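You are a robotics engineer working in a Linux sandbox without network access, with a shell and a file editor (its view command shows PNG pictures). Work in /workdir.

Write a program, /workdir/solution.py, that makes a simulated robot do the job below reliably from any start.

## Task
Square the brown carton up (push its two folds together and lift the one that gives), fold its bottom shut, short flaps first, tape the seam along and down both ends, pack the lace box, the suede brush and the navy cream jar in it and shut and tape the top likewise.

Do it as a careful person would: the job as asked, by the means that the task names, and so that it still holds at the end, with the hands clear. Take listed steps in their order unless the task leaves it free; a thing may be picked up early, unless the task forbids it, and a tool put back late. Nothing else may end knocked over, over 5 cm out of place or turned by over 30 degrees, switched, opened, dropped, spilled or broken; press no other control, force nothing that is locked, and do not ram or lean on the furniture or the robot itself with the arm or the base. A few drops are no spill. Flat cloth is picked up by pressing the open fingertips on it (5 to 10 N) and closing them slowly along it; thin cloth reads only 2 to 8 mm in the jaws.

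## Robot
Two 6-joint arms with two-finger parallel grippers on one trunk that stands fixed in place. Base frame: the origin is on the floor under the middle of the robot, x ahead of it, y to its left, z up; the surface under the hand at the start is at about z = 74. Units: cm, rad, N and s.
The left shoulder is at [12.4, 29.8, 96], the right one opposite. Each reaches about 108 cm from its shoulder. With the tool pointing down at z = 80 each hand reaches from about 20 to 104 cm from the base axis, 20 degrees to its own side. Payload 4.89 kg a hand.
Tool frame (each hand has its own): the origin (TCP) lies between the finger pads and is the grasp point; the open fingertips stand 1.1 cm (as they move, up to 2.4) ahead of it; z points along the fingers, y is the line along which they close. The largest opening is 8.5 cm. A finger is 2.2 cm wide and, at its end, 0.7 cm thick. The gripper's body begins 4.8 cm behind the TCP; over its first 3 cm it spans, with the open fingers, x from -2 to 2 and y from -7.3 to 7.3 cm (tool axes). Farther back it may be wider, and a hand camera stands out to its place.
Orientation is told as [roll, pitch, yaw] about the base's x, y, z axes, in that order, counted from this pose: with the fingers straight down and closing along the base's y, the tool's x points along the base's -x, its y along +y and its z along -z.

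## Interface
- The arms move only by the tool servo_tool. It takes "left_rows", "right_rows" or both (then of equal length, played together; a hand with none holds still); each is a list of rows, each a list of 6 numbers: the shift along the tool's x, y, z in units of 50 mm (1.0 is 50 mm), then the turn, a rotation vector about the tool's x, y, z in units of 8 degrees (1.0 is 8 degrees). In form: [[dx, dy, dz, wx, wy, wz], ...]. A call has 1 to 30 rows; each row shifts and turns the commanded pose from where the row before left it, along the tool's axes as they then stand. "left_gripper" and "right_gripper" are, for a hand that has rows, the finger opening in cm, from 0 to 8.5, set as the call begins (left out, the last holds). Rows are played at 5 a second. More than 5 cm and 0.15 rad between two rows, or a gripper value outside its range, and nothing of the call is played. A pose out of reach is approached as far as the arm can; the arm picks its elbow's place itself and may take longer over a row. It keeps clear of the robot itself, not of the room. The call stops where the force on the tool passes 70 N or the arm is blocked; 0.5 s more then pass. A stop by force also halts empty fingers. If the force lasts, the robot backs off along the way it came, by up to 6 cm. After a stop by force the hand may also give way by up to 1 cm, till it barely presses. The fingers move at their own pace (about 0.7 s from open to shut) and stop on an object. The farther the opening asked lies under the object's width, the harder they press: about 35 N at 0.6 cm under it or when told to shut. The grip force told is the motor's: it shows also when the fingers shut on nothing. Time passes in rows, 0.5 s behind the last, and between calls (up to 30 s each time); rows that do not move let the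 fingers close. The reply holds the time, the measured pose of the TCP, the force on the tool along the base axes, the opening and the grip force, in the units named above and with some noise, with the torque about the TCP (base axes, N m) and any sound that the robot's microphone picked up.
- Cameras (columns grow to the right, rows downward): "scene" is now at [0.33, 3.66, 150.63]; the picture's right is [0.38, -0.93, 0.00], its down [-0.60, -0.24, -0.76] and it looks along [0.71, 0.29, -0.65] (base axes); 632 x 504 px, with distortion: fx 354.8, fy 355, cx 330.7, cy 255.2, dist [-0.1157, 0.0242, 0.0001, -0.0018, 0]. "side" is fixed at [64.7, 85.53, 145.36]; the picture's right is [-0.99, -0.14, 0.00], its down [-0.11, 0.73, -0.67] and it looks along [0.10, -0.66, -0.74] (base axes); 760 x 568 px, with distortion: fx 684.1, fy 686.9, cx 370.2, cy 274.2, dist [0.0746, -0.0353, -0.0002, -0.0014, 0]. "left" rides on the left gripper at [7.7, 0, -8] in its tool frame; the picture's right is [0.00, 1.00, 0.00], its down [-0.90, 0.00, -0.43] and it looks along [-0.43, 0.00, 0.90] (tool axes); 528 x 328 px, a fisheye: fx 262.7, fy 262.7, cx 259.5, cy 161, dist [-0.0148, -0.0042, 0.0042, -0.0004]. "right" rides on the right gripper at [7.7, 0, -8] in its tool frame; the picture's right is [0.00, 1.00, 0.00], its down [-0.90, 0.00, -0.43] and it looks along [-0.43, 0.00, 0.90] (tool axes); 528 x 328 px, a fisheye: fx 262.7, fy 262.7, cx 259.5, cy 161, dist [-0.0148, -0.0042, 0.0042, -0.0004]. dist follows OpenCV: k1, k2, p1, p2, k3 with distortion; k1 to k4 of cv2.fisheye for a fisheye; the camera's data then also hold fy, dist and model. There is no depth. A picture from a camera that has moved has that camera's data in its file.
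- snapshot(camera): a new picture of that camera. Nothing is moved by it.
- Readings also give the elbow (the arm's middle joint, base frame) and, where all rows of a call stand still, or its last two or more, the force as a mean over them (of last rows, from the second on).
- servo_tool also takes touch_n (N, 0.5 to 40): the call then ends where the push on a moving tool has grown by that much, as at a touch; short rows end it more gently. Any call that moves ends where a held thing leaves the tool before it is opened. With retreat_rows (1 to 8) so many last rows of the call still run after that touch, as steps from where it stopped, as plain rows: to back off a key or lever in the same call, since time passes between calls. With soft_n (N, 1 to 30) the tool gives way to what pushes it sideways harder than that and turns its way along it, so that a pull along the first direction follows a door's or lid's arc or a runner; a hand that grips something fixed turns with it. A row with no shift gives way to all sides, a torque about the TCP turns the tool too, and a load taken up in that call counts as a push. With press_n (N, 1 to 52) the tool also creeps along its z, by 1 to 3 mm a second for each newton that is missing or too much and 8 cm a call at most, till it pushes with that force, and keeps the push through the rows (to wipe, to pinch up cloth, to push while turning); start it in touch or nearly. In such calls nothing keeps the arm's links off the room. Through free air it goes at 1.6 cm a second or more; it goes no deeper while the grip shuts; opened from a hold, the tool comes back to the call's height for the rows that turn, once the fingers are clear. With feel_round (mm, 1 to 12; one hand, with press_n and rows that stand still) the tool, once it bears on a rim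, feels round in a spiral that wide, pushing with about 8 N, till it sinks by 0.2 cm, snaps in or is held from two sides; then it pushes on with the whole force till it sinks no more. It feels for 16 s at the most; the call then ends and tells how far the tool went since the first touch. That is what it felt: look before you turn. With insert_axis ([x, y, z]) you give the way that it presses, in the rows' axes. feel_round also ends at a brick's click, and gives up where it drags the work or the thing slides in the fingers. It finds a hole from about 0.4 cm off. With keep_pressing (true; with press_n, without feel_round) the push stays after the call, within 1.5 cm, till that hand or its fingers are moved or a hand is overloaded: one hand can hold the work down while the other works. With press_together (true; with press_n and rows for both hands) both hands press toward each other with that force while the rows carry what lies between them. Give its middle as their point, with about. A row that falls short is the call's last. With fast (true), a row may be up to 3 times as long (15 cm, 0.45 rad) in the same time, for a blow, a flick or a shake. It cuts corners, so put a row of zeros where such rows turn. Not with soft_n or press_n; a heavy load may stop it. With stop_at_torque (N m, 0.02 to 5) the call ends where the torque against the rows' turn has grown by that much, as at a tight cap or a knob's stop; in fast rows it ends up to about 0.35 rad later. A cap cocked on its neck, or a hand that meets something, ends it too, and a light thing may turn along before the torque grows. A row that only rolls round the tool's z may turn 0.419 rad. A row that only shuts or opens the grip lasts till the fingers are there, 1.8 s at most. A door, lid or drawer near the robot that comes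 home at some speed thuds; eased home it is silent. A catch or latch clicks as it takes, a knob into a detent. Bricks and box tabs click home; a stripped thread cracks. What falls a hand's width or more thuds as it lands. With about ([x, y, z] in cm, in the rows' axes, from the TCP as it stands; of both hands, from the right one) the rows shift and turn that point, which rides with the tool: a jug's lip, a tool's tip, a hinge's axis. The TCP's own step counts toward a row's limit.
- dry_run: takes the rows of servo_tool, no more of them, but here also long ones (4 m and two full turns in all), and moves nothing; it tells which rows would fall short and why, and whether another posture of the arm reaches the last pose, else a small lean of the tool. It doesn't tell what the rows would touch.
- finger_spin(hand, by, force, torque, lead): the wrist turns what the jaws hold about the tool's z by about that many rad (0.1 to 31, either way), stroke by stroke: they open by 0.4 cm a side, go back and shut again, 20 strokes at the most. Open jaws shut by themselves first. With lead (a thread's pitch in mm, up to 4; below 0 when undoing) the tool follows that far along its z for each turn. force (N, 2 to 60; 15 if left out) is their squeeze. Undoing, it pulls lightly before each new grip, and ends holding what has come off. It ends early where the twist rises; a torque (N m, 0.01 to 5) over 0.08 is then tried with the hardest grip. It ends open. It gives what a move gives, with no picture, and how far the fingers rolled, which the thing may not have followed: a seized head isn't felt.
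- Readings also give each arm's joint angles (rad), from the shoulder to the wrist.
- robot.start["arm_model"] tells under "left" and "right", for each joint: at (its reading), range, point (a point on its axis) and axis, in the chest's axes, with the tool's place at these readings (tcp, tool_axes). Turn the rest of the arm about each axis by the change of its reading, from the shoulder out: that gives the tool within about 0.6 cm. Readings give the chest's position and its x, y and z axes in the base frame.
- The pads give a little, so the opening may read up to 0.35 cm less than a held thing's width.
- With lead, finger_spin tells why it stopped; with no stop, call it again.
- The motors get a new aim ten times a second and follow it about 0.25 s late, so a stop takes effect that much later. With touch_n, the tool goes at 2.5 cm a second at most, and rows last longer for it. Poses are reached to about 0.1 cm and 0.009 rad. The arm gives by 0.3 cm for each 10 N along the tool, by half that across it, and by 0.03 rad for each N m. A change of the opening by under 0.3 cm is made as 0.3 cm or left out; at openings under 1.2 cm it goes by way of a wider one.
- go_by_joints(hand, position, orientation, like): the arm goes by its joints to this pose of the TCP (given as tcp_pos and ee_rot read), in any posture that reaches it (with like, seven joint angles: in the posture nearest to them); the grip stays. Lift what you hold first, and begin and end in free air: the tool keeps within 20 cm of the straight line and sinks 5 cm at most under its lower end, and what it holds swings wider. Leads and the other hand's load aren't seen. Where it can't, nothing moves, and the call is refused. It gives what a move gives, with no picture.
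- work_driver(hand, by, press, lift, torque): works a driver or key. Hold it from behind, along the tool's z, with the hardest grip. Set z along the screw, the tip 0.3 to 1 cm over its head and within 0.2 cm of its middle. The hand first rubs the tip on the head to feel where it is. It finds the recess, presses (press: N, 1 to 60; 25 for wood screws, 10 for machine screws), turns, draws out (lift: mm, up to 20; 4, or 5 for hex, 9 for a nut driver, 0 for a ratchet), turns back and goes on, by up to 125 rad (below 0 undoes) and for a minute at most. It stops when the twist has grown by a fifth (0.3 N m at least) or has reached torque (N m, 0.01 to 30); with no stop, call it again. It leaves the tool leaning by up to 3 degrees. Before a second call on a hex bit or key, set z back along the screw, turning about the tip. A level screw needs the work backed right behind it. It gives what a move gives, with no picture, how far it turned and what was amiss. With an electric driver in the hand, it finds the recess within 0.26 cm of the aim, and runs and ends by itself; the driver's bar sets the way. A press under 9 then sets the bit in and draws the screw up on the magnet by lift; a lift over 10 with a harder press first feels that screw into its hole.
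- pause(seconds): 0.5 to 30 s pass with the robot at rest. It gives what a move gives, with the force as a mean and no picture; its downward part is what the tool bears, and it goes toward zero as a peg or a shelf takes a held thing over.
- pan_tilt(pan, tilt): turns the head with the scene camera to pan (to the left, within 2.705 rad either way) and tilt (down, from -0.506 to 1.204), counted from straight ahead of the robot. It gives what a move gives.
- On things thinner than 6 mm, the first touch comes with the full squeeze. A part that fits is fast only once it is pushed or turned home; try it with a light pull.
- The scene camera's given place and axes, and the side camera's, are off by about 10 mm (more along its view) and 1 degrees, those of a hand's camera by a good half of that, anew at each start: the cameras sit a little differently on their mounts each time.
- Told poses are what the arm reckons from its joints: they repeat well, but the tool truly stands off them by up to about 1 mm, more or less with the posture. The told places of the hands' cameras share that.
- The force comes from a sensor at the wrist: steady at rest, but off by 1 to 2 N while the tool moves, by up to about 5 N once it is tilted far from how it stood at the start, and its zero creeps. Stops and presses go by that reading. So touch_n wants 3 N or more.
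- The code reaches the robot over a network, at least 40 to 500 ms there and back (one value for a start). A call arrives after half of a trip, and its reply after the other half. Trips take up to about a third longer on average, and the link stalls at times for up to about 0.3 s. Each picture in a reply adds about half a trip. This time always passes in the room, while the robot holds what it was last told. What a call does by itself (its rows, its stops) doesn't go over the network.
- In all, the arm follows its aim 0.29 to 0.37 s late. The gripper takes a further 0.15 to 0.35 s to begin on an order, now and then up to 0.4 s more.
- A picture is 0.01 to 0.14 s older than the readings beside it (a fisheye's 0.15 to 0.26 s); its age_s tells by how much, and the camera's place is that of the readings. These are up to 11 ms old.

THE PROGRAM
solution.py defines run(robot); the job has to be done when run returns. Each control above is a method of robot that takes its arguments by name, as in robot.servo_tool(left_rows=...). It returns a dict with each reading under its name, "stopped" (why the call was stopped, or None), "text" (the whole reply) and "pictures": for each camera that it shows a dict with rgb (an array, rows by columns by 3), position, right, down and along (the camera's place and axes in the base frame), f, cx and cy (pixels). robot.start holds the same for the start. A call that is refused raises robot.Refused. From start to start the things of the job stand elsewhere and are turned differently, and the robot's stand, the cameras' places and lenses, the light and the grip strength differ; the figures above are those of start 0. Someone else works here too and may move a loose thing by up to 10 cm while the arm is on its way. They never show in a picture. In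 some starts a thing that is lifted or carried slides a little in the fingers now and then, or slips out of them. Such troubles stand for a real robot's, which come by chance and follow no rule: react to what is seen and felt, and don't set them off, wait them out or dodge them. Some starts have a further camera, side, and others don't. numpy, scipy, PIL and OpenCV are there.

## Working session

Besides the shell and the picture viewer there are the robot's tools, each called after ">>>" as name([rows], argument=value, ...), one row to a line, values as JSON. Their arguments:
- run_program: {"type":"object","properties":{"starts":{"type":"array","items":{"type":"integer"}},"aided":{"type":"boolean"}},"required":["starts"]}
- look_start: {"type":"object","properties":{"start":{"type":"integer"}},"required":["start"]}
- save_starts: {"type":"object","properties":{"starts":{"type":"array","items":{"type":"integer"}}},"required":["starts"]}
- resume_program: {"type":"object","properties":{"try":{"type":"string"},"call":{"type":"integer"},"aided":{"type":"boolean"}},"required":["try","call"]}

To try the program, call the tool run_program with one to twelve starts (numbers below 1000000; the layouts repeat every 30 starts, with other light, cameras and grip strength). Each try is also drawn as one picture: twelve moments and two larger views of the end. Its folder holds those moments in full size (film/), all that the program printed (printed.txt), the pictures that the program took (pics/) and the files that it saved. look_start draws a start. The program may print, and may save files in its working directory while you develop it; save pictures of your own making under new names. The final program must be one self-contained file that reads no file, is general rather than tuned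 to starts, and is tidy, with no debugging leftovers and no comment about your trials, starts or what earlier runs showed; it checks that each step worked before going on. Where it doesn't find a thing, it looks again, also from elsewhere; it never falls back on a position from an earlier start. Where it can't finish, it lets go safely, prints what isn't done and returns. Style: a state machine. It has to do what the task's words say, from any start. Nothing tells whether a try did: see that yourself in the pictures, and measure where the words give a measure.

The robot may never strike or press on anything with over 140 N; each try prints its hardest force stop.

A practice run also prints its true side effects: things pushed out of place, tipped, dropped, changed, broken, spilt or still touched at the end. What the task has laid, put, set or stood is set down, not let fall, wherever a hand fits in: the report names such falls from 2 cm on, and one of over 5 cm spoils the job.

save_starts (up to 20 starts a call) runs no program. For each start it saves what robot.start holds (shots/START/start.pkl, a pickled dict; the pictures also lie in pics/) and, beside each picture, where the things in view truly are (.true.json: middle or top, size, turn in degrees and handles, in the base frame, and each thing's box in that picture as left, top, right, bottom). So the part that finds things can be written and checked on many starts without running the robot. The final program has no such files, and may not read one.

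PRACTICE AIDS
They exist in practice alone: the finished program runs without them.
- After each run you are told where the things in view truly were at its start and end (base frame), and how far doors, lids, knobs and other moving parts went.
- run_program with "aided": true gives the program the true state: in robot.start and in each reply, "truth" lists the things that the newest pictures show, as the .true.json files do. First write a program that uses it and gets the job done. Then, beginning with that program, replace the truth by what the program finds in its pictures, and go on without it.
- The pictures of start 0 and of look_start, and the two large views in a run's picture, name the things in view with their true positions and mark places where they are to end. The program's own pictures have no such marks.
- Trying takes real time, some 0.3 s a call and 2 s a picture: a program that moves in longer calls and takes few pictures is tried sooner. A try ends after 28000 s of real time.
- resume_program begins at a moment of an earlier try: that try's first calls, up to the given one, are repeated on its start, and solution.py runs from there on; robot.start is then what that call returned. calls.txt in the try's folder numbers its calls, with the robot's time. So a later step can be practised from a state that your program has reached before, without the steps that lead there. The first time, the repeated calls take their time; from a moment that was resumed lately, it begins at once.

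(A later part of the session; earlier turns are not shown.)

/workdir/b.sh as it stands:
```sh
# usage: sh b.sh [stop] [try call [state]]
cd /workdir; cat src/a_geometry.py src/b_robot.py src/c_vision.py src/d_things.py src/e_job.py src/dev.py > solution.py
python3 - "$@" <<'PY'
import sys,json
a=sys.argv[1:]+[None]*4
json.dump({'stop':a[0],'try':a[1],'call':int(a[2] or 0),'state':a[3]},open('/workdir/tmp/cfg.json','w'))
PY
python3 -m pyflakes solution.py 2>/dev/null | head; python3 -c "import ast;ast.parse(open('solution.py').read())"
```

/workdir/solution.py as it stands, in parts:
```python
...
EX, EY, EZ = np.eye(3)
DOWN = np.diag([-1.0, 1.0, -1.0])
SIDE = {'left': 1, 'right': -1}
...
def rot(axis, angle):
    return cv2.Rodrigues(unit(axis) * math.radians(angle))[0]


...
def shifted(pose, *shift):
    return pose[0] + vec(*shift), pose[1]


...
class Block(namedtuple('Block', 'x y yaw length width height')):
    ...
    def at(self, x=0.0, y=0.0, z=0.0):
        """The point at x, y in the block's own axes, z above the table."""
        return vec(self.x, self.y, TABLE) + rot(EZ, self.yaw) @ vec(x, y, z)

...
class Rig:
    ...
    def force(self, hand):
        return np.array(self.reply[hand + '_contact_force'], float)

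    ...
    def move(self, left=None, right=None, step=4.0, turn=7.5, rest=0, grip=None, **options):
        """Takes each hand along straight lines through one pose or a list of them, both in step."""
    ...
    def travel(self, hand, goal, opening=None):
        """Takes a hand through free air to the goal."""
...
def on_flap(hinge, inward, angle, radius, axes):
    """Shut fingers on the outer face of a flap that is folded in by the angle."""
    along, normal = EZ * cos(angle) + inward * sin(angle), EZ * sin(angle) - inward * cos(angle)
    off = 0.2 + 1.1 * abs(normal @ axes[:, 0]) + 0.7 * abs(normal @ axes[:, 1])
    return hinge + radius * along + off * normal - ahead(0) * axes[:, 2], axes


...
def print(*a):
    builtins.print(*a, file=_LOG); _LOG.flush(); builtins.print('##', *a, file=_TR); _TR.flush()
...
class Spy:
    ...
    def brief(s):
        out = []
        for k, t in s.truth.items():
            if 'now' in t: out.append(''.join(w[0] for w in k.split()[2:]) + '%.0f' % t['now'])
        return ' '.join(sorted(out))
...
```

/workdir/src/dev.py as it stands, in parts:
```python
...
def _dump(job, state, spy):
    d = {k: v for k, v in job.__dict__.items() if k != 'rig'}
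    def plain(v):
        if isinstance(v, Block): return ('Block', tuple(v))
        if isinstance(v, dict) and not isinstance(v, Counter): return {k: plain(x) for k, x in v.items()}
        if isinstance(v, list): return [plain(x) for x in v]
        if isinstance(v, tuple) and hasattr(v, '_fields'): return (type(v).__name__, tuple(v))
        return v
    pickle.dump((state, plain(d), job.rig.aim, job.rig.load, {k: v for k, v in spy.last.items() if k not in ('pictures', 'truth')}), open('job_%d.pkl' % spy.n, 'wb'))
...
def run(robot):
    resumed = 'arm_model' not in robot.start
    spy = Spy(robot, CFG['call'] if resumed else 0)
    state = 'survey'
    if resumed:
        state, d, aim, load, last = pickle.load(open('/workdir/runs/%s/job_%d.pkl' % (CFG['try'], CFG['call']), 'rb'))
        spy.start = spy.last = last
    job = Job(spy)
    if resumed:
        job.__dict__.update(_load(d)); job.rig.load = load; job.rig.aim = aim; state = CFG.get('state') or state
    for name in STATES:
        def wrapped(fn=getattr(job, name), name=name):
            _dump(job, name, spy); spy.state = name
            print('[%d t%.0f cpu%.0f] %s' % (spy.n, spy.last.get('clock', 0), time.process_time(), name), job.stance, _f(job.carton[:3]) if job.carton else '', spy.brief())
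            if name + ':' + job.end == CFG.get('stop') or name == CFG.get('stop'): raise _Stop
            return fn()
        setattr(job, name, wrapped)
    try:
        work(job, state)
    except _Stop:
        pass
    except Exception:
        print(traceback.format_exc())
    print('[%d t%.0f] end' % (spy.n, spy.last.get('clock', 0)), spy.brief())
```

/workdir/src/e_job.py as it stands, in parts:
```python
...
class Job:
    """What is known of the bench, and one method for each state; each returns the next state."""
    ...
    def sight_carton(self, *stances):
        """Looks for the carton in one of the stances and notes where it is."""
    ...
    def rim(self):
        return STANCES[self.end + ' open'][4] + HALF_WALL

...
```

```bash
cd /workdir; cat runs/024_start3/log.txt runs/024_start3/printed.txt | tail -20
```

```text
Traceback (most recent call last):
  File "solution.py", line 1358, in run
    work(job, state)
    ~~~~^^^^^^^^^^^^
  File "solution.py", line 1267, in work
    state = getattr(job, state)()
  File "solution.py", line 1352, in wrapped
    _dump(job, name, spy); spy.state = name
    ~~~~~^^^^^^^^^^^^^^^^
  File "solution.py", line 1333, in _dump
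    pickle.dump((state, plain(d), job.rig.aim, job.rig.load, {k: v for k, v in spy.last.items() if k not in ('pictures', 'truth')}), open('job_%d.pkl' % spy.n, 'wb'))
    ~~~~~~~~~~~^^^^^^^^^^^^^^^^^^^^^^^^^^^^^^^^^^^^^^^^^^^^^^^^^^^^^^^^^^^^^^^^^^^^^^^^^^^^^^^^^^^^^^^^^^^^^^^^^^^^^^^^^^^^^^^^^^^^^^^^^^^^^^^^^^^^^^^^^^^^^^^^^^^^^^^
AttributeError: Can't get local object 'run.<locals>.wrapped'

[0 t0] end 
```

```bash
cd /workdir; sed -i "s/if k != 'rig'}/if k != 'rig' and not callable(v)}/" src/dev.py; sh b.sh
```

```text
(no output)
```

>>> run_program(starts=[3], aided=true)

```text
start 3: the program ran to its end; ended at 447 s after 149 calls; force stops 2, the hardest at 77 N; side effects: none; picture: runs/025_start3/film.png
truly, at the start (base frame, cm): brown carton middle [82.3, 36.0, 74.2], turned -90.0 degrees; lace box middle [94.8, -1.2, 75.4], turned 107.0 degrees; brown carton inside top [77.9, 36.0, 82.8], turned -90.0 degrees; suede brush middle [83.3, 1.3, 76.0], turned -2.0 degrees; navy cream jar middle [70.8, -0.4, 76.1], turned 89.0 degrees; brown carton left bottom flap middle [73.3, 39.5, 74.9], turned to 0.0 degrees (shut 90.0, open 0.0); brown carton front bottom flap middle [72.9, 36.0, 74.2], turned to 0.0 degrees (shut 90.0, open 0.0); brown carton left wall middle [82.3, 39.5, 74.9], turned to 2.0 degrees (shut 90.0, open 0.0); brown carton back bottom flap middle [72.9, 19.0, 75.2], turned to 0.0 degrees (shut 90.0, open 0.0); brown carton right bottom flap middle [73.3, 15.5, 74.5], turned to -0.0 degrees (shut 90.0, open 0.0); red tape gun middle [87.2, 57.4, 76.9], turned 10.0 degrees; brown carton left top flap middle [91.3, 39.5, 74.9], turned to 0.0 degrees (shut 90.0, open 0.0); brown carton back wall middle [82.3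, 19.0, 75.2], turned to 178.0 degrees (shut 90.0, open 0.0)
truly, at the end (base frame, cm): brown carton middle [71.6, 29.4, 87.6], turned -91.0 degrees; lace box middle [70.8, -5.9, 75.4], turned 60.0 degrees; brown carton inside top [80.3, 29.2, 92.1], turned -91.0 degrees; suede brush middle [83.3, 1.3, 76.0], turned -2.0 degrees; navy cream jar middle [90.4, 10.0, 76.1], turned 103.0 degrees; brown carton front bottom flap middle [72.4, 29.4, 97.0], turned to 10.6 degrees (shut 90.0, open 0.0); brown carton right bottom flap middle [80.2, 21.2, 92.9], turned to 82.7 degrees (shut 90.0, open 0.0); brown carton left bottom flap middle [80.4, 37.0, 92.8], turned to 83.6 degrees (shut 90.0, open 0.0); brown carton right wall middle [80.1, 16.9, 87.6], turned to 88.7 degrees (shut 90.0, open 0.0); brown carton front top flap middle [71.6, 29.4, 78.3], turned to 0.1 degrees (shut 90.0, open 0.0); brown carton back bottom flap middle [88.3, 28.7, 97.0], turned to 9.3 degrees (shut 90.0, open 0.0); brown carton left wall middle [80.6, 41.2, 87.6], turned to 88.7 degrees (shut 90.0, open 0.0); brown carton back wall middle [89.0, 28.7, 87.6], turned to 91.3 degrees (shut 90.0, open 0.0); brown carton right top flap middle [80.0, 16.9, 78.7], turned to -0.0 degrees (shut 90.0, open 0.0); brown carton left top flap middle [80.6, 41.2, 78.7], turned to 0.0 degrees (shut 90.0, open 0.0); brown carton back top flap middle [88.9, 28.7, 78.3], turned to 1.6 degrees (shut 90.0, open 0.0)
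truly, parts that move: brown carton left bottom flap turns from 90 (shut) to 0 (open) degrees: 0 at the start, 0 to 153.9 on the way, 83.6 at the end; brown carton front bottom flap turns from 90 (shut) to 0 (open) degrees: 0 at the start, -1.5 to 26.6 on the way, 10.6 at the end; brown carton left wall turns from 90 (shut) to 0 (open) degrees: 2 at the start, 2 to 135 on the way, 88.7 at the end; brown carton back bottom flap turns from 90 (shut) to 0 (open) degrees: 0 at the start, -1.5 to 26.1 on the way, 9.3 at the end; brown carton right bottom flap turns from 90 (shut) to 0 (open) degrees: -0 at the start, -0 to 151.4 on the way, 82.7 at the end; brown carton left top flap turns from 90 (shut) to 0 (open) degrees: 0 at the start, 0 to 0 on the way, 0 at the end; brown carton back wall turns from 90 (shut) to 0 (open) degrees: 178 at the start, 45 to 178 on the way, 91.3 at the end; brown carton back top flap turns from 90 (shut) to 0 (open) degrees: 0 at the start, 0 to 2.2 on the way, 1.6 at the end
```

```bash
cd /workdir; cat > lg.sh <<'EOF'
# sh lg.sh [run-prefix] ; shows log
d=$(ls -d /workdir/runs/${1}* | tail -1); echo $d; cut -c1-${2:-200} $d/log.txt
EOF
cat > tr.sh <<'EOF'
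# sh tr.sh from to [run-prefix]
d=$(ls -d /workdir/runs/${3}* | tail -1); awk -v a=$1 -v b=$2 '/^[0-9]/{n=$1} n>=a&&n<=b' $d/trace.txt | sed -E 's/the force on the tool changed.*/touch/; s/stopped in row/r/' | cut -c1-${4:-230}
EOF
sh lg.sh; sh tr.sh 14 150
```

```text
/workdir/runs/025_start3
[0 t0 cpu1] survey None  
[18 t51 cpu11] align flat (82.3,27.4,-0.1) bbf0 btf0 bw178 fbf0 ftf0 lbf0 ltf0 lw2 rbf-0
[34 t102 cpu12] align flat (68.2,27.0,0.0) bbf0 btf0 bw178 fbf0 ftf0 lbf0 ltf0 lw2 rbf0
[53 t146 cpu14] align flat (68.2,27.0,0.0) bbf0 btf0 bw178 fbf0 ftf0 lbf0 ltf0 lw2 rbf0
[57 t155 cpu15] gather flat (68.4,27.0,0.1) bbf0 btf0 bw178 fbf0 ftf0 lbf0 ltf0 lw2 rbf0
[70 t192 cpu18] gather flat (68.4,27.0,0.1) bbf0 btf0 bw178 fbf0 ftf0 lbf0 ltf0 lw2 rbf0 rtf-0 rw2
[84 t231 cpu20] gather flat (68.4,27.0,0.1) bbf0 btf0 bw178 fbf0 ftf0 lbf0 ltf0 lw2 rbf0 rtf-0 rw2
[84 t231 cpu20] square flat (68.4,27.0,0.1) bbf0 btf0 bw178 fbf0 ftf0 lbf0 ltf0 lw2 rbf0 rtf-0 rw2
[99 t276 cpu21] stand squared (68.9,24.6,1.2) bbf0 btf0 bw99 fbf0 ftf0 lbf0 ltf0 lw81 rbf0 rtf-0 rw81
[109 t308 cpu22] short_flaps bottom open (74.2,27.7,0.0) bbf0 btf0 bw90 fbf0 ftf0 lbf0 ltf0 lw90 rbf0 rtf-0 rw90
[115 t329 cpu22] long_flaps bottom open (74.5,27.8,-0.0) bbf-2 btf0 bw92 fbf-2 ftf0 lbf84 ltf0 lw88 rbf82 rtf-0 rw88
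long_flaps: a move ended early: stopped in row 5 (right hand): the force on the tool passed its limit at 74 N (the readings are from after the stop); the commanded pose is now the measured one
[126 t368 cpu23] long_flaps bottom open (77.2,27.6,-1.6) bbf7 btf2 bw92 fbf9 ftf-0 lbf84 ltf0 lw88 rbf82 rtf-0 rw88
long_flaps: the left hand cannot reach [ 92.  39. 104.]
[132 t390 cpu24] long_flaps bottom open (78.8,28.8,-1.5) bbf7 btf2 bw92 fbf9 ftf-0 lbf84 ltf0 lw88 rbf82 rtf-0 rw88
long_flaps: a move ended early: stopped in row 5 (right hand): the force on the tool passed its limit at 77 N (the readings are from after the stop); the commanded pose is now the measured one
[144 t426 cpu25] long_flaps bottom open (78.3,28.7,-1.3) bbf9 btf2 bw91 fbf11 ftf0 lbf84 ltf0 lw89 rbf83 rtf-0 rw89
long_flaps: the left hand cannot reach [ 94.  39. 104.]
Not done: fold the bottom shut, tape the bottom, pack the lace box, pack the suede brush, pack the navy cream jar, fold the top shut, tape the top
[149 t447] end bbf9 btf2 bw91 fbf11 ftf0 lbf84 ltf0 lw89 rbf83 rtf-0 rw89
14 t40 survey:762>travel:316 14 L(71.3,20.7,101.2) F(0.2,-0.8,-0.1) o8.5 
15 survey:763>picture:320 PIC left bbf0 btf0 bw178 fbf0 ftf0 lbf0 ltf0 lw2 rbf-0
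16 t48 survey:762>travel:316 30 L(75.8,17.0,97.4) F(-0.1,0.3,-0.6) o8.5 
17 t51 survey:762>travel:316 10 L(77.1,16.1,96.8) F(-0.4,0.5,-0.8) o8.5 
18 survey:763>picture:320 PIC left bbf0 btf0 bw178 fbf0 ftf0 lbf0 ltf0 lw2 rbf-0
## [18 t51 cpu11] align flat (82.3,27.4,-0.1) bbf0 btf0 bw178 fbf0 ftf0 lbf0 ltf0 lw2 rbf-0
19 t64 sight_carton:701>look:693>travel:316 9 L(77.8,29.9,101.5) F(-0.5,0.2,-0.5) o8.5 
20 look:694>picture:676>picture:320 PIC left bbf0 btf0 bw178 fbf0 ftf0 lbf0 ltf0 lw2 rbf-0
21 t71 align:812>travel:316 25 L(81.5,39.5,83.7) F(0.0,-0.2,-0.1) o0.0 
22 t75 align:812>travel:316 14 R(80.6,14.2,84.1) F(-2.2,-0.8,0.3) o0.0 
23 t77 align:813 5 L(81.4,39.4,78.2) F(0.0,-0.4,0.0) o0.0 R(80.5,14.3,78.4) F(-1.9,-0.3,0.8) o0.0 
24 t79 align:815>press:252 4 L(81.5,39.4,77.9) F(0.4,-0.1,-0.3) o0.0 
25 t81 align:815>press:252 4 L(81.5,39.4,77.6) F(0.3,0.0,0.0) o0.0 
26 t83 align:815>press:252 4 L(81.5,39.4,77.5) F(0.0,0.0,2.3) o0.0 
27 t85 align:815>press:252 4 L(81.5,39.4,77.5) F(-1.1,0.1,5.4) o0.0 
28 t87 align:815>press:252 4 R(80.5,14.3,78.3) F(-1.6,-0.4,0.4) o0.0 
29 t89 align:815>press:252 4 R(80.5,14.3,78.0) F(-1.6,-0.4,0.0) o0.0 
30 t91 align:815>press:252 4 R(80.5,14.3,77.9) F(-2.1,-0.8,4.0) o0.0 
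31 t93 align:815>press:252 4 R(80.5,14.3,77.9) F(-2.6,-1.2,6.1) o0.0 
32 t96 align:817 14 L(67.4,38.9,77.5) F(2.8,1.1,7.9) o0.0 R(66.7,13.8,77.9) F(1.2,-1.6,6.8) o0.0 
33 t98 align:819 2 L(67.3,38.9,84.5) F(0.0,-0.4,-0.5) o0.0 R(66.5,13.9,85.0) F(-2.0,-0.5,0.3) o0.0 
34 t102 align:820>park:748>travel:316 14 R(46.0,-22.0,106.0) F(0.3,-0.1,-0.1) o8.5 
## [34 t102 cpu12] align flat (68.2,27.0,0.0) bbf0 btf0 bw178 fbf0 ftf0 lbf0 ltf0 lw2 rbf0
35 t106 sight_carton:701>look:693>travel:316 17 L(68.2,32.0,101.5) F(-0.3,0.9,-1.4) o0.0 
36 look:694>picture:676>picture:320 PIC left bbf0 btf0 bw178 fbf0 ftf0 lbf0 ltf0 lw2 rbf0
37 t111 sight_carton:701>look:693>travel:316 12 L(64.1,34.4,102.6) F(0.0,1.0,-1.3) o0.0 
38 look:694>picture:676>picture:320 PIC left bbf0 btf0 bw178 fbf0 ftf0 lbf0 ltf0 lw2 rbf0
39 t115 align:812>travel:316 7 L(68.5,39.0,83.7) F(0.1,0.0,-0.2) o0.0 
40 t119 align:812>travel:316 14 R(67.8,13.8,83.7) F(-1.7,-0.2,0.0) o0.0 
41 t121 align:813 5 L(68.5,39.0,78.1) F(0.3,-0.2,0.0) o0.0 R(67.8,13.9,78.5) F(-1.9,-0.7,0.4) o0.0 
42 t123 align:815>press:252 4 L(68.5,39.0,77.9) F(0.7,0.0,0.2) o0.0 
43 t125 align:815>press:252 4 L(68.5,39.0,77.7) F(0.5,0.0,0.3) o0.0 
44 t127 align:815>press:252 4 L(68.5,39.0,77.5) F(0.0,-0.2,4.1) o0.0 
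45 t129 align:815>press:252 4 L(68.5,39.0,77.5) F(-0.3,-0.3,4.8) o0.0 
46 t131 align:815>press:252 4 L(68.5,39.0,77.5) F(-0.4,-0.5,4.9) o0.0 
47 t133 align:815>press:252 4 R(67.8,13.9,78.2) F(-1.7,-0.8,0.4) o0.0 
48 t135 align:815>press:252 4 R(67.8,13.9,78.0) F(-1.9,-0.9,0.1) o0.0 
49 t137 align:815>press:252 4 R(67.8,13.9,77.9) F(-2.3,-1.1,4.0) o0.0 
50 t139 align:815>press:252 4 R(67.8,13.9,77.9) F(-2.9,-1.7,5.3) o0.0 
51 t140 align:817 4 L(67.5,39.0,77.5) F(2.4,0.3,5.5) o0.0 R(66.6,13.9,77.9) F(0.4,-1.0,4.9) o0.0 
52 t142 align:819 2 L(67.3,39.0,84.6) F(-0.4,-0.1,-0.5) o0.0 R(66.5,13.9,84.9) F(-1.8,-0.2,0.3) o0.0 
53 t146 align:820>park:748>travel:316 14 R(46.2,-22.2,105.9) F(0.6,-0.1,-0.1) o8.5 
## [53 t146 cpu14] align flat (68.2,27.0,0.0) bbf0 btf0 bw178 fbf0 ftf0 lbf0 ltf0 lw2 rbf0
54 t151 sight_carton:701>look:693>travel:316 17 L(68.1,32.1,101.5) F(-0.2,1.2,-1.2) o0.0 
55 look:694>picture:676>picture:320 PIC left bbf0 btf0 bw178 fbf0 ftf0 lbf0 ltf0 lw2 rbf0
56 t155 sight_carton:701>look:693>travel:316 12 L(64.1,34.4,102.7) F(-0.1,0.6,-1.4) o0.0 
57 look:694>picture:676>picture:320 PIC left bbf0 btf0 bw178 fbf0 ftf0 lbf0 ltf0 lw2 rbf0
## [57 t155 cpu15] gather flat (68.4,27.0,0.1) bbf0 btf0 bw178 fbf0 ftf0 lbf0 ltf0 lw2 rbf0
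58 t160 close_look:733>look:693>travel:316 10 L(70.6,4.5,93.3) F(-0.4,1.5,-1.2) o0.0 
59 look:694>picture:676>picture:320 PIC left bbf0 btf0 bw178 fbf0 ftf0 lbf0 ltf0 lw2 rbf0 rtf-0
60 t167 relocate:871>pick:918>travel:316 19 L(70.8,-0.5,84.4) F(-0.1,0.2,-0.1) o7.7 
61 pick:919>picture:676>picture:320 PIC left bbf0 btf0 bw178 fbf0 ftf0 lbf0 ltf0 lw2 rbf0 rtf-0 rw2
62 t172 gather:905>relocate:871>pick:921 15 L(70.6,-0.5,77.4) F(-0.1,0.2,-0.7) o7.7 
63 t174 relocate:871>pick:923>grip:235 1 L(70.6,-0.5,77.4) F(0.0,0.2,-0.2) o4.8 
64 t176 gather:905>relocate:871>pick:929 4 L(70.5,-0.5,82.9) F(-0.2,-0.1,-1.3) o4.8 
65 t180 relocate:872>put:943>travel:316 15 L(90.2,10.0,83.0) F(-0.3,-0.1,-1.1) o4.8 
66 t184 gather:905>relocate:872>put:944 14 L(90.3,10.0,77.4) F(-0.5,0.4,-0.1) o4.8 STOP r 14 (left hand): touch
67 t186 put:947>let_go:937>grip:235 1 L(90.3,10.0,77.4) F(-0.4,0.6,-0.3) o7.7 
68 t187 gather:905>relocate:872>put:948 3 L(90.2,10.0,82.9) F(-0.6,0.4,-0.7) o7.7 
69 t192 close_look:733>look:693>travel:316 16 L(87.7,5.6,93.3) F(0.0,-0.9,-0.2) o7.7 
70 look:694>picture:676>picture:320 PIC left bbf0 btf0 bw178 fbf0 ftf0 lbf0 ltf0 lw2 rbf0 rtf-0 rw2
## [70 t192 cpu18] gather flat (68.4,27.0,0.1) bbf0 btf0 bw178 fbf0 ftf0 lbf0 ltf0 lw2 rbf0 rtf-0 rw2
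71 t196 close_look:733>look:693>travel:316 11 L(89.8,-1.5,91.7) F(-0.2,0.0,-0.3) o7.7 
72 look:694>picture:676>picture:320 PIC left bbf0 btf0 bw178 fbf0 ftf0 lbf0 ltf0 lw2 rbf0 rtf-0 rw2
73 t205 relocate:871>pick:918>travel:316 30 L(92.8,0.7,84.6) F(-0.4,1.5,-0.5) o7.1 
74 t208 relocate:871>pick:918>travel:316 13 L(93.9,2.0,83.0) F(-0.7,0.8,-1.0) o7.1 
75 pick:919>picture:676>picture:320 PIC left bbf0 btf0 bw178 fbf0 ftf0 lbf0 ltf0 lw2 rbf0 rtf-0 rw2
76 t213 gather:905>relocate:871>pick:921 14 L(94.8,-1.3,76.8) F(-0.8,0.8,-0.5) o7.1 
77 t215 relocate:871>pick:923>grip:235 1 L(94.8,-1.3,76.9) F(-0.8,1.1,-0.4) o4.1 
78 t217 gather:905>relocate:871>pick:929 4 L(94.9,-1.3,82.3) F(-1.0,0.8,-1.7) o4.1 
79 t221 relocate:872>put:943>travel:316 16 L(70.7,-5.9,82.5) F(-1.3,1.1,-1.3) o4.1 
80 t225 gather:905>relocate:872>put:944 14 L(70.8,-6.0,77.0) F(-0.8,0.4,-0.4) o4.1 STOP r 14 (left hand): touch
81 t227 put:947>let_go:937>grip:235 1 L(70.8,-6.0,77.0) F(-1.0,0.6,-1.2) o7.0 
82 t229 gather:905>relocate:872>put:948 3 L(70.7,-6.0,82.4) F(-1.0,1.1,-1.9) o7.0 
83 t231 close_look:733>look:693>travel:316 4 L(73.2,-1.6,91.6) F(-0.7,1.1,-1.2) o7.0 
84 look:694>picture:676>picture:320 PIC left bbf0 btf0 bw178 fbf0 ftf0 lbf0 ltf0 lw2 rbf0 rtf-0 rw2
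## [84 t231 cpu20] gather flat (68.4,27.0,0.1) bbf0 btf0 bw178 fbf0 ftf0 lbf0 ltf0 lw2 rbf0 rtf-0 rw2
## [84 t231 cpu20] square flat (68.4,27.0,0.1) bbf0 btf0 bw178 fbf0 ftf0 lbf0 ltf0 lw2 rbf0 rtf-0 rw2
85 t235 sight_carton:701>look:693>travel:316 10 L(72.8,29.5,101.6) F(-0.6,0.5,-0.8) o7.0 
86 look:694>picture:676>picture:320 PIC left bbf0 btf0 bw178 fbf0 ftf0 lbf0 ltf0 lw2 rbf0 rtf-0 rw2
87 t240 square:959>travel:316 17 L(68.4,49.3,83.1) F(-0.3,0.5,-0.1) o6.0 
88 t244 square:960>travel:316 13 R(68.6,9.1,84.7) F(0.5,-1.6,-0.4) o8.5 
89 t247 square:961 2 L(68.4,49.2,77.6) F(-0.5,0.7,0.0) o6.0 R(68.5,9.0,79.2) F(0.7,-1.7,-0.3) o8.5 
90 t250 square:963 6 L(68.4,49.2,76.1) F(-0.3,0.2,-0.1) o6.0 R(68.6,9.0,77.7) F(0.7,-1.5,-0.5) o8.5 
91 t252 square:965 7 L(68.4,48.6,76.1) F(-0.8,13.3,-0.9) o6.0 R(68.6,10.2,77.6) F(1.0,-13.9,-1.0) o8.6 
92 t259 square:978 27 L(68.4,41.3,76.2) F(-0.7,8.3,-1.3) o6.0 R(69.3,16.8,89.5) F(-1.5,-6.7,8.1) o8.6 
93 t261 square:981 8 L(62.3,55.1,100.1) F(-0.3,1.0,-1.2) o6.0 
94 t264 square:986 8 R(68.9,25.7,87.5) F(-1.8,-0.6,3.2) o8.5 
95 t267 square:987 17 R(69.0,27.8,86.5) F(-3.3,-1.6,3.5) o8.6 STOP r 11 (right hand): touch
96 t270 square:988 9 R(69.3,17.8,89.4) F(-1.6,-1.3,3.5) o8.5 
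97 t273 square:989 9 R(66.3,7.9,95.2) F(-1.2,-1.6,-0.7) o8.5 
98 t276 sight_carton:701>look:693>travel:316 11 L(64.1,25.1,109.6) F(0.2,0.3,0.6) o6.0 
99 look:694>picture:676>picture:320 PIC left bbf0 btf0 bw99 fbf0 ftf0 lbf0 ltf0 lw81 rbf0 rtf-0 rw81
## [99 t276 cpu21] stand squared (68.9,24.6,1.2) bbf0 btf0 bw99 fbf0 ftf0 lbf0 ltf0 lw81 rbf0 rtf-0 rw81
100 t279 sight_carton:701>look:693>travel:316 2 L(64.5,22.1,109.7) F(-0.1,-0.2,0.7) o6.0 
101 look:694>picture:676>picture:320 PIC left bbf0 btf0 bw99 fbf0 ftf0 lbf0 ltf0 lw81 rbf0 rtf-0 rw81
102 t285 stand:1037>tip:1011>travel:316 18 L(66.8,43.7,87.2) F(-1.6,-1.6,-0.9) o6.0 
103 t291 stand:1037>tip:1011>travel:316 25 R(68.0,5.3,87.2) F(-5.9,-0.7,1.7) o6.0 
104 t293 stand:1037>tip:1012 4 L(66.9,42.4,84.1) F(-2.3,-1.5,-1.3) o6.0 R(68.0,6.8,84.1) F(-5.9,-1.0,1.4) o6.0 
105 t296 stand:1037>tip:1019 10 L(67.0,38.9,84.1) F(-2.4,4.7,-1.1) o6.0 R(67.9,10.3,84.2) F(-6.0,-6.6,3.2) o6.1 
106 t298 stand:1037>tip:1022 4 L(67.1,38.8,84.1) F(-2.7,8.7,-1.4) o6.0 R(67.9,10.3,84.2) F(-5.3,-10.3,3.7) o6.1 
107 t303 stand:1037>tip:1027 19 L(75.6,42.0,90.5) F(-1.6,12.3,-2.1) o6.0 R(75.7,13.4,90.5) F(1.7,-12.9,-2.0) o6.0 
108 t306 stand:1037>tip:1028 10 L(75.6,41.9,89.3) F(-1.6,3.5,-2.0) o6.0 R(75.6,13.3,89.1) F(1.7,-4.2,-1.7) o6.0 STOP r 7 (left hand): touch
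109 t308 stand:1037>tip:1029 7 L(75.6,47.0,91.3) F(-1.5,1.2,-1.4) o6.0 R(75.7,8.4,91.2) F(1.7,-1.7,-1.6) o6.0 
## [109 t308 cpu22] short_flaps bottom open (74.2,27.7,0.0) bbf0 btf0 bw90 fbf0 ftf0 lbf0 ltf0 lw90 rbf0 rtf-0 rw90
110 t313 sight_carton:701>look:693>travel:316 19 L(74.2,22.6,119.3) F(-0.2,-0.7,0.8) o6.0 
111 look:694>picture:676>picture:320 PIC left bbf0 btf0 bw90 fbf0 ftf0 lbf0 ltf0 lw90 rbf0 rtf-0 rw90
112 t318 short_flaps:1071>travel:316 11 L(76.5,45.8,100.6) F(-0.7,1.4,-0.5) o0.0 
113 t320 short_flaps:1071>travel:316 7 R(75.8,9.7,100.4) F(-1.1,-1.2,0.0) o0.0 
114 t326 short_flaps:1072 24 L(76.5,37.4,91.3) F(0.5,-2.2,3.0) o0.0 R(75.7,18.1,91.2) F(-1.7,2.8,2.6) o0.0 
115 t329 short_flaps:1074 11 L(73.5,44.5,101.9) F(-0.9,1.2,-1.7) o0.0 R(72.8,11.0,102.0) F(-1.5,-1.2,0.0) o0.0 
## [115 t329 cpu22] long_flaps bottom open (74.5,27.8,-0.0) bbf-2 btf0 bw92 fbf-2 ftf0 lbf84 ltf0 lw88 rbf82 rtf-0 rw88
116 t333 long_flaps:1083>park:748>travel:316 14 R(46.0,-22.0,106.1) F(0.2,0.1,0.6) o8.5 
117 t340 sight_carton:701>look:693>travel:316 24 L(70.1,25.4,119.4) F(0.0,-0.3,0.6) o0.0 
118 look:694>picture:676>picture:320 PIC left bbf-2 btf0 bw92 fbf-2 ftf0 lbf84 ltf0 lw88 rbf82 rtf-0 rw88
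119 t348 long_flaps:1095>travel:316 30 R(60.8,25.9,104.2) F(-6.0,0.4,1.9) o0.0 
120 t349 long_flaps:1095>travel:316 2 R(61.1,26.2,101.4) F(-6.0,0.0,2.3) o0.0 
121 t356 long_flaps:1096>travel:316 26 L(90.5,37.7,104.3) F(-1.0,1.7,-1.1) o0.0 
122 t358 long_flaps:1097 8 L(89.5,29.7,100.3) F(-0.9,1.3,-1.4) o0.0 R(63.1,28.2,99.5) F(-6.7,0.1,2.3) o0.0 
123 t362 long_flaps:1100 12 L(84.7,29.9,101.2) F(11.0,1.8,-2.3) o0.0 R(68.3,28.2,100.0) F(-18.3,0.0,2.2) o0.0 
124 t364 long_flaps:1100 10 L(83.7,30.2,100.9) F(5.5,1.0,-1.1) o0.0 R(68.2,28.6,99.6) F(-11.8,-0.2,1.8) o0.0 STOP r 5 (right hand): the force on the tool passed its limit 
## long_flaps: a move ended early: r 5 (right hand): the force on the tool passed its limit at 74 N (the readings are from after the stop); the commanded pose is now the measured one
125 t366 back_off:1254 5 L(83.3,32.5,107.1) F(-1.1,1.3,-1.2) o0.0 
126 t368 back_off:1254 4 R(65.1,27.3,104.3) F(-6.1,0.1,1.9) o0.0 
## [126 t368 cpu23] long_flaps bottom open (77.2,27.6,-1.6) bbf7 btf2 bw92 fbf9 ftf-0 lbf84 ltf0 lw88 rbf82 rtf-0 rw88
127 t375 long_flaps:1083>park:748>travel:316 30 R(45.9,-22.0,106.0) F(0.2,-0.2,0.3) o8.5 
128 t376 long_flaps:1083>park:748>travel:316 1 R(45.9,-22.0,106.0) F(0.0,-0.1,0.6) o8.5 
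129 t381 sight_carton:701>look:693>travel:316 17 L(77.2,32.7,119.3) F(-0.6,1.0,-0.2) o0.0 
130 look:694>picture:676>picture:320 PIC left bbf7 btf2 bw92 fbf9 ftf-0 lbf84 ltf0 lw88 rbf82 rtf-0 rw88
131 t389 long_flaps:1095>travel:316 30 R(62.9,27.3,101.6) F(-6.3,0.1,2.3) o0.0 
132 t390 long_flaps:1095>travel:316 1 R(62.9,27.3,101.5) F(-6.3,0.1,2.3) o0.0 
## long_flaps: the left hand cannot reach [ 92.  39. 104.]
## [132 t390 cpu24] long_flaps bottom open (78.8,28.8,-1.5) bbf7 btf2 bw92 fbf9 ftf-0 lbf84 ltf0 lw88 rbf82 rtf-0 rw88
133 t397 long_flaps:1083>park:748>travel:316 30 R(46.1,-22.0,106.0) F(0.5,0.1,0.3) o8.5 
134 t399 long_flaps:1083>park:748>travel:316 1 R(46.1,-22.1,106.0) F(0.1,0.0,0.3) o8.5 
135 t400 sight_carton:701>look:693>travel:316 2 L(78.8,33.8,119.2) F(-0.3,1.2,-0.3) o0.0 
136 look:694>picture:676>picture:320 PIC left bbf7 btf2 bw92 fbf9 ftf-0 lbf84 ltf0 lw88 rbf82 rtf-0 rw88
137 t408 long_flaps:1095>travel:316 30 R(62.4,27.3,101.5) F(-6.3,-0.2,1.7) o0.0 
138 t410 long_flaps:1095>travel:316 1 R(62.3,27.3,101.5) F(-6.1,-0.3,2.0) o0.0 
139 t414 long_flaps:1096>travel:316 15 L(91.6,38.9,104.3) F(-1.6,1.1,-1.2) o0.0 
140 t416 long_flaps:1097 8 L(90.5,30.9,100.4) F(-0.8,1.4,-1.1) o0.0 R(64.3,29.2,99.5) F(-5.8,0.0,2.0) o0.0 
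141 t420 long_flaps:1100 12 L(85.7,31.0,101.2) F(6.6,1.3,-2.3) o0.0 R(69.6,29.2,100.0) F(-14.1,-0.3,2.4) o0.0 
142 t422 long_flaps:1100 10 L(84.4,31.2,101.0) F(4.6,0.0,0.5) o0.0 R(69.7,29.5,99.7) F(-10.7,-0.7,5.6) o0.0 STOP r 5 (right hand): the force on the tool passed its limit 
## long_flaps: a move ended early: r 5 (right hand): the force on the tool passed its limit at 77 N (the readings are from after the stop); the commanded pose is now the measured one
143 t424 back_off:1254 5 L(84.2,33.5,107.2) F(-1.0,1.5,-1.3) o0.0 
144 t426 back_off:1254 4 R(66.4,28.2,104.3) F(-5.9,0.2,1.9) o0.0 
## [144 t426 cpu25] long_flaps bottom open (78.3,28.7,-1.3) bbf9 btf2 bw91 fbf11 ftf0 lbf84 ltf0 lw89 rbf83 rtf-0 rw89
145 t433 long_flaps:1083>park:748>travel:316 30 R(45.9,-21.9,106.1) F(-0.1,-0.6,1.1) o8.5 
146 t434 long_flaps:1083>park:748>travel:316 1 R(45.9,-21.9,106.1) F(-0.1,-0.3,0.3) o8.5 
147 t439 sight_carton:701>look:693>travel:316 17 L(78.3,33.8,119.3) F(-0.8,1.8,-0.3) o0.0 
148 look:694>picture:676>picture:320 PIC left bbf9 btf2 bw91 fbf11 ftf0 lbf84 ltf0 lw89 rbf83 rtf-0 rw89
149 t447 long_flaps:1095>travel:316 30 R(64.2,27.8,101.7) F(-6.0,-0.5,2.7) o0.0 
## long_flaps: the left hand cannot reach [ 94.  39. 104.]
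## Not done: fold the bottom shut, tape the bottom, pack the lace box, pack the suede brush, pack the navy cream jar, fold the top shut, tape the top
## [149 t447] end bbf9 btf2 bw91 fbf11 ftf0 lbf84 ltf0 lw89 rbf83 rtf-0 rw89
```

View /workdir/runs/025_start3/film.png

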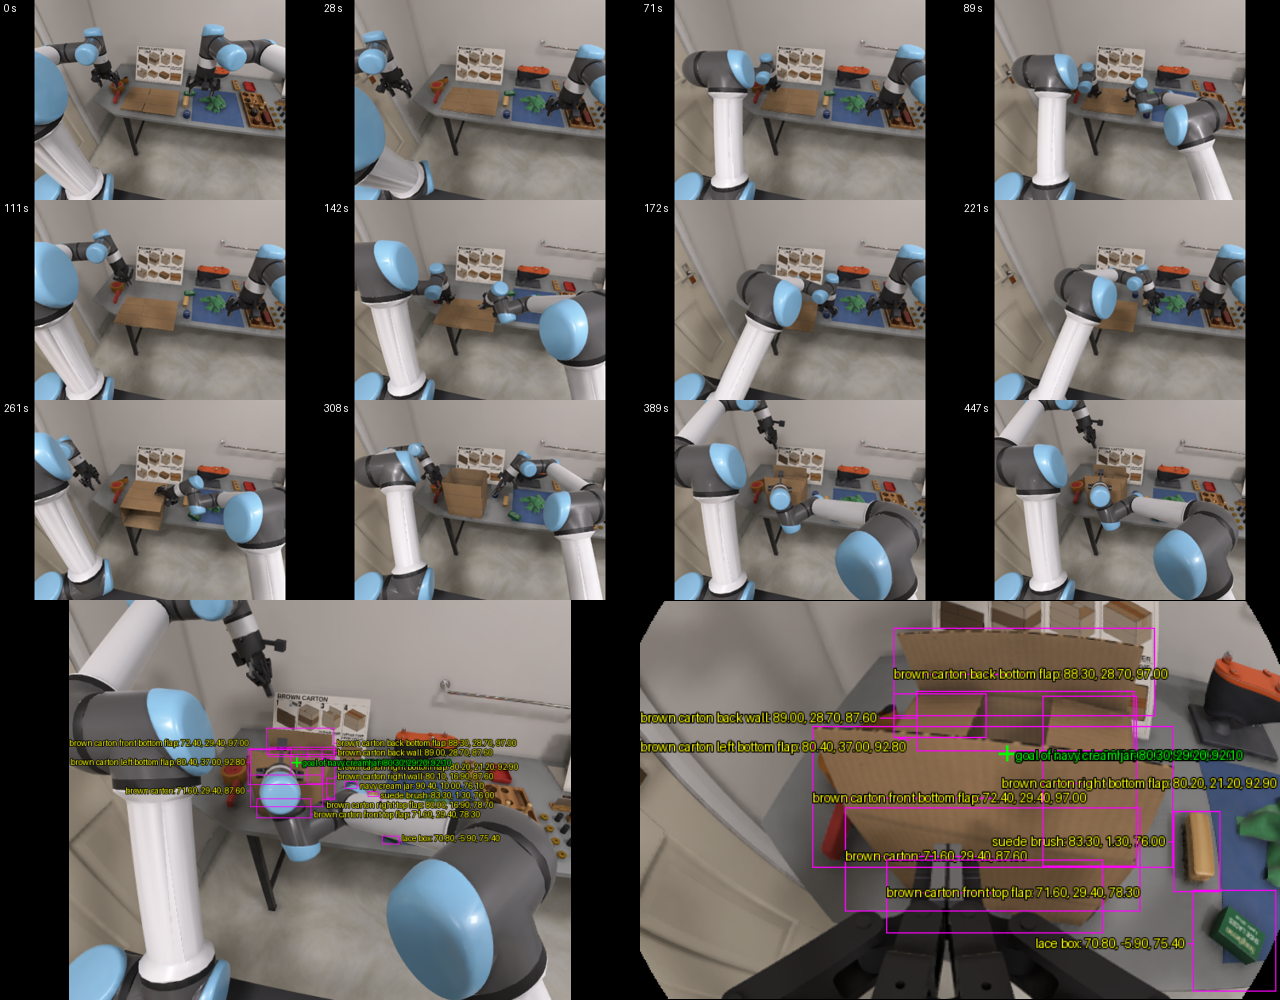

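```bash
cd /workdir; cp src/e_job.py tmp/e_job_v1.py; cat > tmp/x.py <<'EOF'
def _sf(self):
    rig = self.rig
    carton = self.sight_carton(self.end + ' open')
    turn = rot(EZ, carton.yaw)
    def pose(hand, angle):
        side = SIDE[hand]
        axes = (turn @ rot(EY, -18 * (hand == 'right')) @ rot(EX, -side * np.interp(angle, [100, 150, 175], [25, 14, 4]))
                @ rot(EZ, -side * 90) @ DOWN)
        return on_flap(carton.at(2, side * 12.1, self.rim() - 0.4), -side * turn @ EY, angle, np.interp(angle, [90, 150], [5.5, 4.5]), axes)
    for hand in SIDE: rig.travel(hand, shifted(pose(hand, -30), 0, SIDE[hand], 2), 0)
    first=-15
    for top in (158,158,164,170,176):
        rig.move(**{hand: [pose(hand, angle) for angle in np.linspace(first, top, 15)] for hand in SIDE}, step=1.5, rest=3); first=80
        rig.robot.snapshot(camera='side'); a=rig.robot.brief(); f=rig.force('left'),rig.force('right')
        rig.move(**{hand: [pose(hand, 150), pose(hand, 130), pose(hand, 100), pose(hand, 70)] for hand, side in SIDE.items()}, step=2)
        rig.robot.snapshot(camera='side'); b=rig.robot.brief()
        rig.robot.pause(seconds=20)
        rig.robot.snapshot(camera='side'); print(top,*f,'\n',a,'\n',b,'\n',rig.robot.brief())
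Job.short_flaps=_sf
EOF
sh b.sh long_flaps 025_start3 109; cat tmp/x.py >> solution.py
```

```text
(no output)
```

>>> resume_program(try="025_start3", call=109, aided=true)

```text
start 3: the program ran to its end; ended at 402 s after 29 calls; force stops 0; side effects: none; picture: runs/026_start3/film.png
truly, at the start (base frame, cm): brown carton middle [82.3, 36.0, 74.2], turned -90.0 degrees; lace box middle [94.8, -1.2, 75.4], turned 107.0 degrees; brown carton inside top [77.9, 36.0, 82.8], turned -90.0 degrees; suede brush middle [83.3, 1.3, 76.0], turned -2.0 degrees; navy cream jar middle [70.8, -0.4, 76.1], turned 89.0 degrees; brown carton left bottom flap middle [73.3, 39.5, 74.9], turned to 0.0 degrees (shut 90.0, open 0.0); brown carton front bottom flap middle [72.9, 36.0, 74.2], turned to 0.0 degrees (shut 90.0, open 0.0); brown carton left wall middle [82.3, 39.5, 74.9], turned to 2.0 degrees (shut 90.0, open 0.0); brown carton back bottom flap middle [72.9, 19.0, 75.2], turned to 0.0 degrees (shut 90.0, open 0.0); brown carton right bottom flap middle [73.3, 15.5, 74.5], turned to -0.0 degrees (shut 90.0, open 0.0); red tape gun middle [87.2, 57.4, 76.9], turned 10.0 degrees; brown carton left top flap middle [91.3, 39.5, 74.9], turned to 0.0 degrees (shut 90.0, open 0.0); brown carton back wall middle [82.3, 19.0, 75.2], turned to 178.0 degrees (shut 90.0, open 0.0)
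truly, at the end (base frame, cm): brown carton middle [64.5, 32.3, 87.6], turned -94.0 degrees; lace box middle [70.8, -5.9, 75.4], turned 60.0 degrees; brown carton inside top [73.1, 31.6, 92.1], turned -94.0 degrees; suede brush middle [83.3, 1.3, 76.0], turned -2.0 degrees; navy cream jar middle [90.4, 10.0, 76.1], turned 103.0 degrees; brown carton right bottom flap middle [72.1, 18.9, 96.6], turned to 1.5 degrees (shut 90.0, open 0.0); brown carton right wall middle [72.1, 18.8, 87.6], turned to 85.8 degrees (shut 90.0, open 0.0); brown carton front bottom flap middle [64.5, 32.3, 97.0], turned to 0.2 degrees (shut 90.0, open 0.0); brown carton back bottom flap middle [81.6, 29.7, 97.0], turned to 0.0 degrees (shut 90.0, open 0.0); brown carton right top flap middle [72.1, 18.8, 78.7], turned to -0.0 degrees (shut 90.0, open 0.0); brown carton back wall middle [81.6, 29.7, 87.6], turned to 94.2 degrees (shut 90.0, open 0.0); brown carton left bottom flap middle [74.0, 43.1, 96.6], turned to 0.0 degrees (shut 90.0, open 0.0); brown carton left wall middle [74.0, 43.1, 87.6], turned to 85.8 degrees (shut 90.0, open 0.0); brown carton front top flap middle [64.5, 32.3, 78.3], turned to 0.3 degrees (shut 90.0, open 0.0); brown carton back top flap middle [81.6, 29.7, 78.3], turned to 0.3 degrees (shut 90.0, open 0.0); brown carton left top flap middle [74.0, 43.1, 78.7], turned to 0.0 degrees (shut 90.0, open 0.0)
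truly, parts that move: brown carton left bottom flap turns from 90 (shut) to 0 (open) degrees: 0 at the start, 0 to 0 on the way, 0 at the end; brown carton front bottom flap turns from 90 (shut) to 0 (open) degrees: 0 at the start, 0 to 0.2 on the way, 0.2 at the end; brown carton left wall turns from 90 (shut) to 0 (open) degrees: 2 at the start, 2 to 135 on the way, 85.8 at the end; brown carton back bottom flap turns from 90 (shut) to 0 (open) degrees: 0 at the start, 0 to 0 on the way, 0 at the end; brown carton right bottom flap turns from 90 (shut) to 0 (open) degrees: -0 at the start, -0 to 2 on the way, 1.5 at the end; brown carton left top flap turns from 90 (shut) to 0 (open) degrees: 0 at the start, 0 to 0 on the way, 0 at the end; brown carton back wall turns from 90 (shut) to 0 (open) degrees: 178 at the start, 45 to 178 on the way, 94.2 at the end; brown carton back top flap turns from 90 (shut) to 0 (open) degrees: 0 at the start, 0 to 0.3 on the way, 0.3 at the end
```

```bash
cd /workdir; sh lg.sh
```

```text
/workdir/runs/026_start3
[0 t308 cpu1] survey None  
survey: the right camera does not show the flat carton
[8 t333 cpu2] survey None  bbf0 btf0 bw94 fbf0 ftf0 lbf0 ltf0 lw86 rbf2 rtf-0 rw86
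survey: the right camera does not show the flat carton
[15 t356 cpu4] survey None  bbf0 btf0 bw94 fbf0 ftf0 lbf0 ltf0 lw86 rbf2 rtf-0 rw86
survey: the right camera does not show the flat carton
[22 t379 cpu5] survey None  bbf0 btf0 bw94 fbf0 ftf0 lbf0 ltf0 lw86 rbf2 rtf-0 rw86
survey: the right camera does not show the flat carton
Not done: square the carton up, fold the bottom shut, tape the bottom, pack the lace box, pack the suede brush, pack the navy cream jar, fold the top shut, tape the top
[29 t401] end bbf0 btf0 bw94 fbf0 ftf0 lbf0 ltf0 lw86 rbf2 rtf-0 rw86
```

```bash
cd /workdir; sed -i "s/resumed = 'arm_model' not in robot.start/resumed = bool(CFG['try']) and robot.start['clock'] > 0/" src/dev.py; sh b.sh long_flaps 025_start3 109; cat tmp/x.py >> solution.py
```

```text
(no output)
```

>>> resume_program(try="025_start3", call=109, aided=true)

```text
start 3: the program ran to its end; ended at 471 s after 34 calls; force stops 0; side effects: none; picture: runs/027_start3/film.png
truly, at the start (base frame, cm): brown carton middle [82.3, 36.0, 74.2], turned -90.0 degrees; lace box middle [94.8, -1.2, 75.4], turned 107.0 degrees; brown carton inside top [77.9, 36.0, 82.8], turned -90.0 degrees; suede brush middle [83.3, 1.3, 76.0], turned -2.0 degrees; navy cream jar middle [70.8, -0.4, 76.1], turned 89.0 degrees; brown carton left bottom flap middle [73.3, 39.5, 74.9], turned to 0.0 degrees (shut 90.0, open 0.0); brown carton front bottom flap middle [72.9, 36.0, 74.2], turned to 0.0 degrees (shut 90.0, open 0.0); brown carton left wall middle [82.3, 39.5, 74.9], turned to 2.0 degrees (shut 90.0, open 0.0); brown carton back bottom flap middle [72.9, 19.0, 75.2], turned to 0.0 degrees (shut 90.0, open 0.0); brown carton right bottom flap middle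 [73.3, 15.5, 74.5], turned to -0.0 degrees (shut 90.0, open 0.0); red tape gun middle [87.2, 57.4, 76.9], turned 10.0 degrees; brown carton left top flap middle [91.3, 39.5, 74.9], turned to 0.0 degrees (shut 90.0, open 0.0); brown carton back wall middle [82.3, 19.0, 75.2], turned to 178.0 degrees (shut 90.0, open 0.0)
truly, at the end (base frame, cm): brown carton middle [65.4, 28.1, 87.6], turned -90.0 degrees; lace box middle [70.8, -5.9, 75.4], turned 60.0 degrees; brown carton inside top [74.1, 28.1, 92.1], turned -90.0 degrees; suede brush middle [83.3, 1.3, 76.0], turned -2.0 degrees; navy cream jar middle [90.4, 10.0, 76.1], turned 103.0 degrees; brown carton right bottom flap middle [74.2, 19.9, 91.4], turned to 101.9 degrees (shut 90.0, open 0.0); brown carton left bottom flap middle [74.0, 35.8, 91.3], turned to 103.3 degrees (shut 90.0, open 0.0); brown carton right wall middle [74.0, 15.6, 87.6], turned to 88.1 degrees (shut 90.0, open 0.0); brown carton left wall middle [74.2, 40.0, 87.6], turned to 88.1 degrees (shut 90.0, open 0.0); brown carton back bottom flap middle [82.9, 27.5, 97.0], turned to -1.4 degrees (shut 90.0, open 0.0); brown carton front bottom flap middle [65.3, 28.1, 97.0], turned to -1.4 degrees (shut 90.0, open 0.0); brown carton back wall middle [82.8, 27.5, 87.6], turned to 91.9 degrees (shut 90.0, open 0.0); brown carton right top flap middle [74.0, 15.6, 78.7], turned to -0.0 degrees (shut 90.0, open 0.0); brown carton left top flap middle [74.2, 40.0, 78.7], turned to 0.0 degrees (shut 90.0, open 0.0); brown carton back top flap middle [82.8, 27.5, 78.3], turned to -0.0 degrees (shut 90.0, open 0.0); brown carton front top flap middle [65.5, 28.1, 78.3], turned to 1.1 degrees (shut 90.0, open 0.0)
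truly, parts that move: brown carton left bottom flap turns from 90 (shut) to 0 (open) degrees: 0 at the start, 0 to 172 on the way, 103.3 at the end; brown carton front bottom flap turns from 90 (shut) to 0 (open) degrees: 0 at the start, -1.5 to 0.2 on the way, -1.4 at the end; brown carton left wall turns from 90 (shut) to 0 (open) degrees: 2 at the start, 2 to 90 on the way, 88.1 at the end; brown carton back bottom flap turns from 90 (shut) to 0 (open) degrees: 0 at the start, -1.5 to 0 on the way, -1.4 at the end; brown carton right bottom flap turns from 90 (shut) to 0 (open) degrees: -0 at the start, -0 to 169.3 on the way, 101.9 at the end; brown carton left top flap turns from 90 (shut) to 0 (open) degrees: 0 at the start, 0 to 0 on the way, 0 at the end; brown carton back wall turns from 90 (shut) to 0 (open) degrees: 178 at the start, 90 to 178 on the way, 91.9 at the end; brown carton right wall turns from 90 (shut) to 0 (open) degrees: 90 at the start, 87.4 to 90 on the way, 88.1 at the end
```

```bash
cd /workdir; sh lg.sh
```

```text
/workdir/runs/027_start3
[109 t308 cpu0] short_flaps bottom open (74.2,27.7,0.0) 
158 [-0.7 -2.8  1.7] [-0.7  2.9  4.1] 
 bbf-2 btf-0 bw92 fbf-2 ftf1 lbf152 ltf0 lw88 rbf152 rtf-0 rw88 
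 bbf-2 btf-0 bw92 fbf-2 ftf1 lbf85 ltf0 lw88 rbf85 rtf-0 rw88 
 bbf-2 btf-0 bw92 fbf-2 ftf1 lbf85 ltf0 lw88 rbf85 rtf-0 rw88
158 [ 0.1 -2.7  1.9] [-1.7  2.4  3.7] 
 bbf-2 btf0 bw92 fbf-2 ftf1 lbf154 ltf0 lw88 rbf155 rtf-0 rw88 
 bbf-2 btf0 bw92 fbf-2 ftf1 lbf99 ltf0 lw88 rbf99 rtf-0 rw88 
 bbf-2 btf0 bw92 fbf-2 ftf1 lbf99 ltf0 lw88 rbf99 rtf-0 rw88
164 [ 0.  -2.5  2.7] [-0.8  2.9  2.6] 
 bbf-2 btf0 bw92 fbf-2 ftf1 lbf161 ltf0 lw88 rbf161 rtf-0 rw88 
 bbf-2 btf0 bw92 fbf-2 ftf1 lbf104 ltf0 lw88 rbf104 rtf-0 rw88 
 bbf-2 btf0 bw92 fbf-2 ftf1 lbf104 ltf0 lw88 rbf104 rtf-0 rw88
170 [-0.3 -2.7  2.7] [-2.   5.4  4.9] 
 bbf-2 btf0 bw93 fbf-2 ftf1 lbf168 ltf0 lw87 rbf166 rtf-0 rw87 
 bbf-2 btf0 bw92 fbf-2 ftf1 lbf110 ltf0 lw88 rbf111 rtf-0 rw88 
 bbf-2 btf0 bw92 fbf-2 ftf1 lbf110 ltf0 lw88 rbf111 rtf-0 rw88
176 [-1.4 -8.8  4.7] [ 0.5 10.1  6.6] 
 bbf-1 btf-0 bw92 fbf-1 ftf1 lbf172 ltf0 lw88 rbf169 rtf-0 rw88 
 bbf-1 btf-0 bw92 fbf-1 ftf1 lbf103 ltf0 lw88 rbf102 rtf-0 rw88 
 bbf-1 btf-0 bw92 fbf-1 ftf1 lbf103 ltf0 lw88 rbf102 rtf-0 rw88
Not done: fold the bottom shut, tape the bottom, pack the lace box, pack the suede brush, pack the navy cream jar, fold the top shut, tape the top
[143 t470] end bbf-1 btf-0 bw92 fbf-1 ftf1 lbf103 ltf0 lw88 rbf102 rtf-0 rw88
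```

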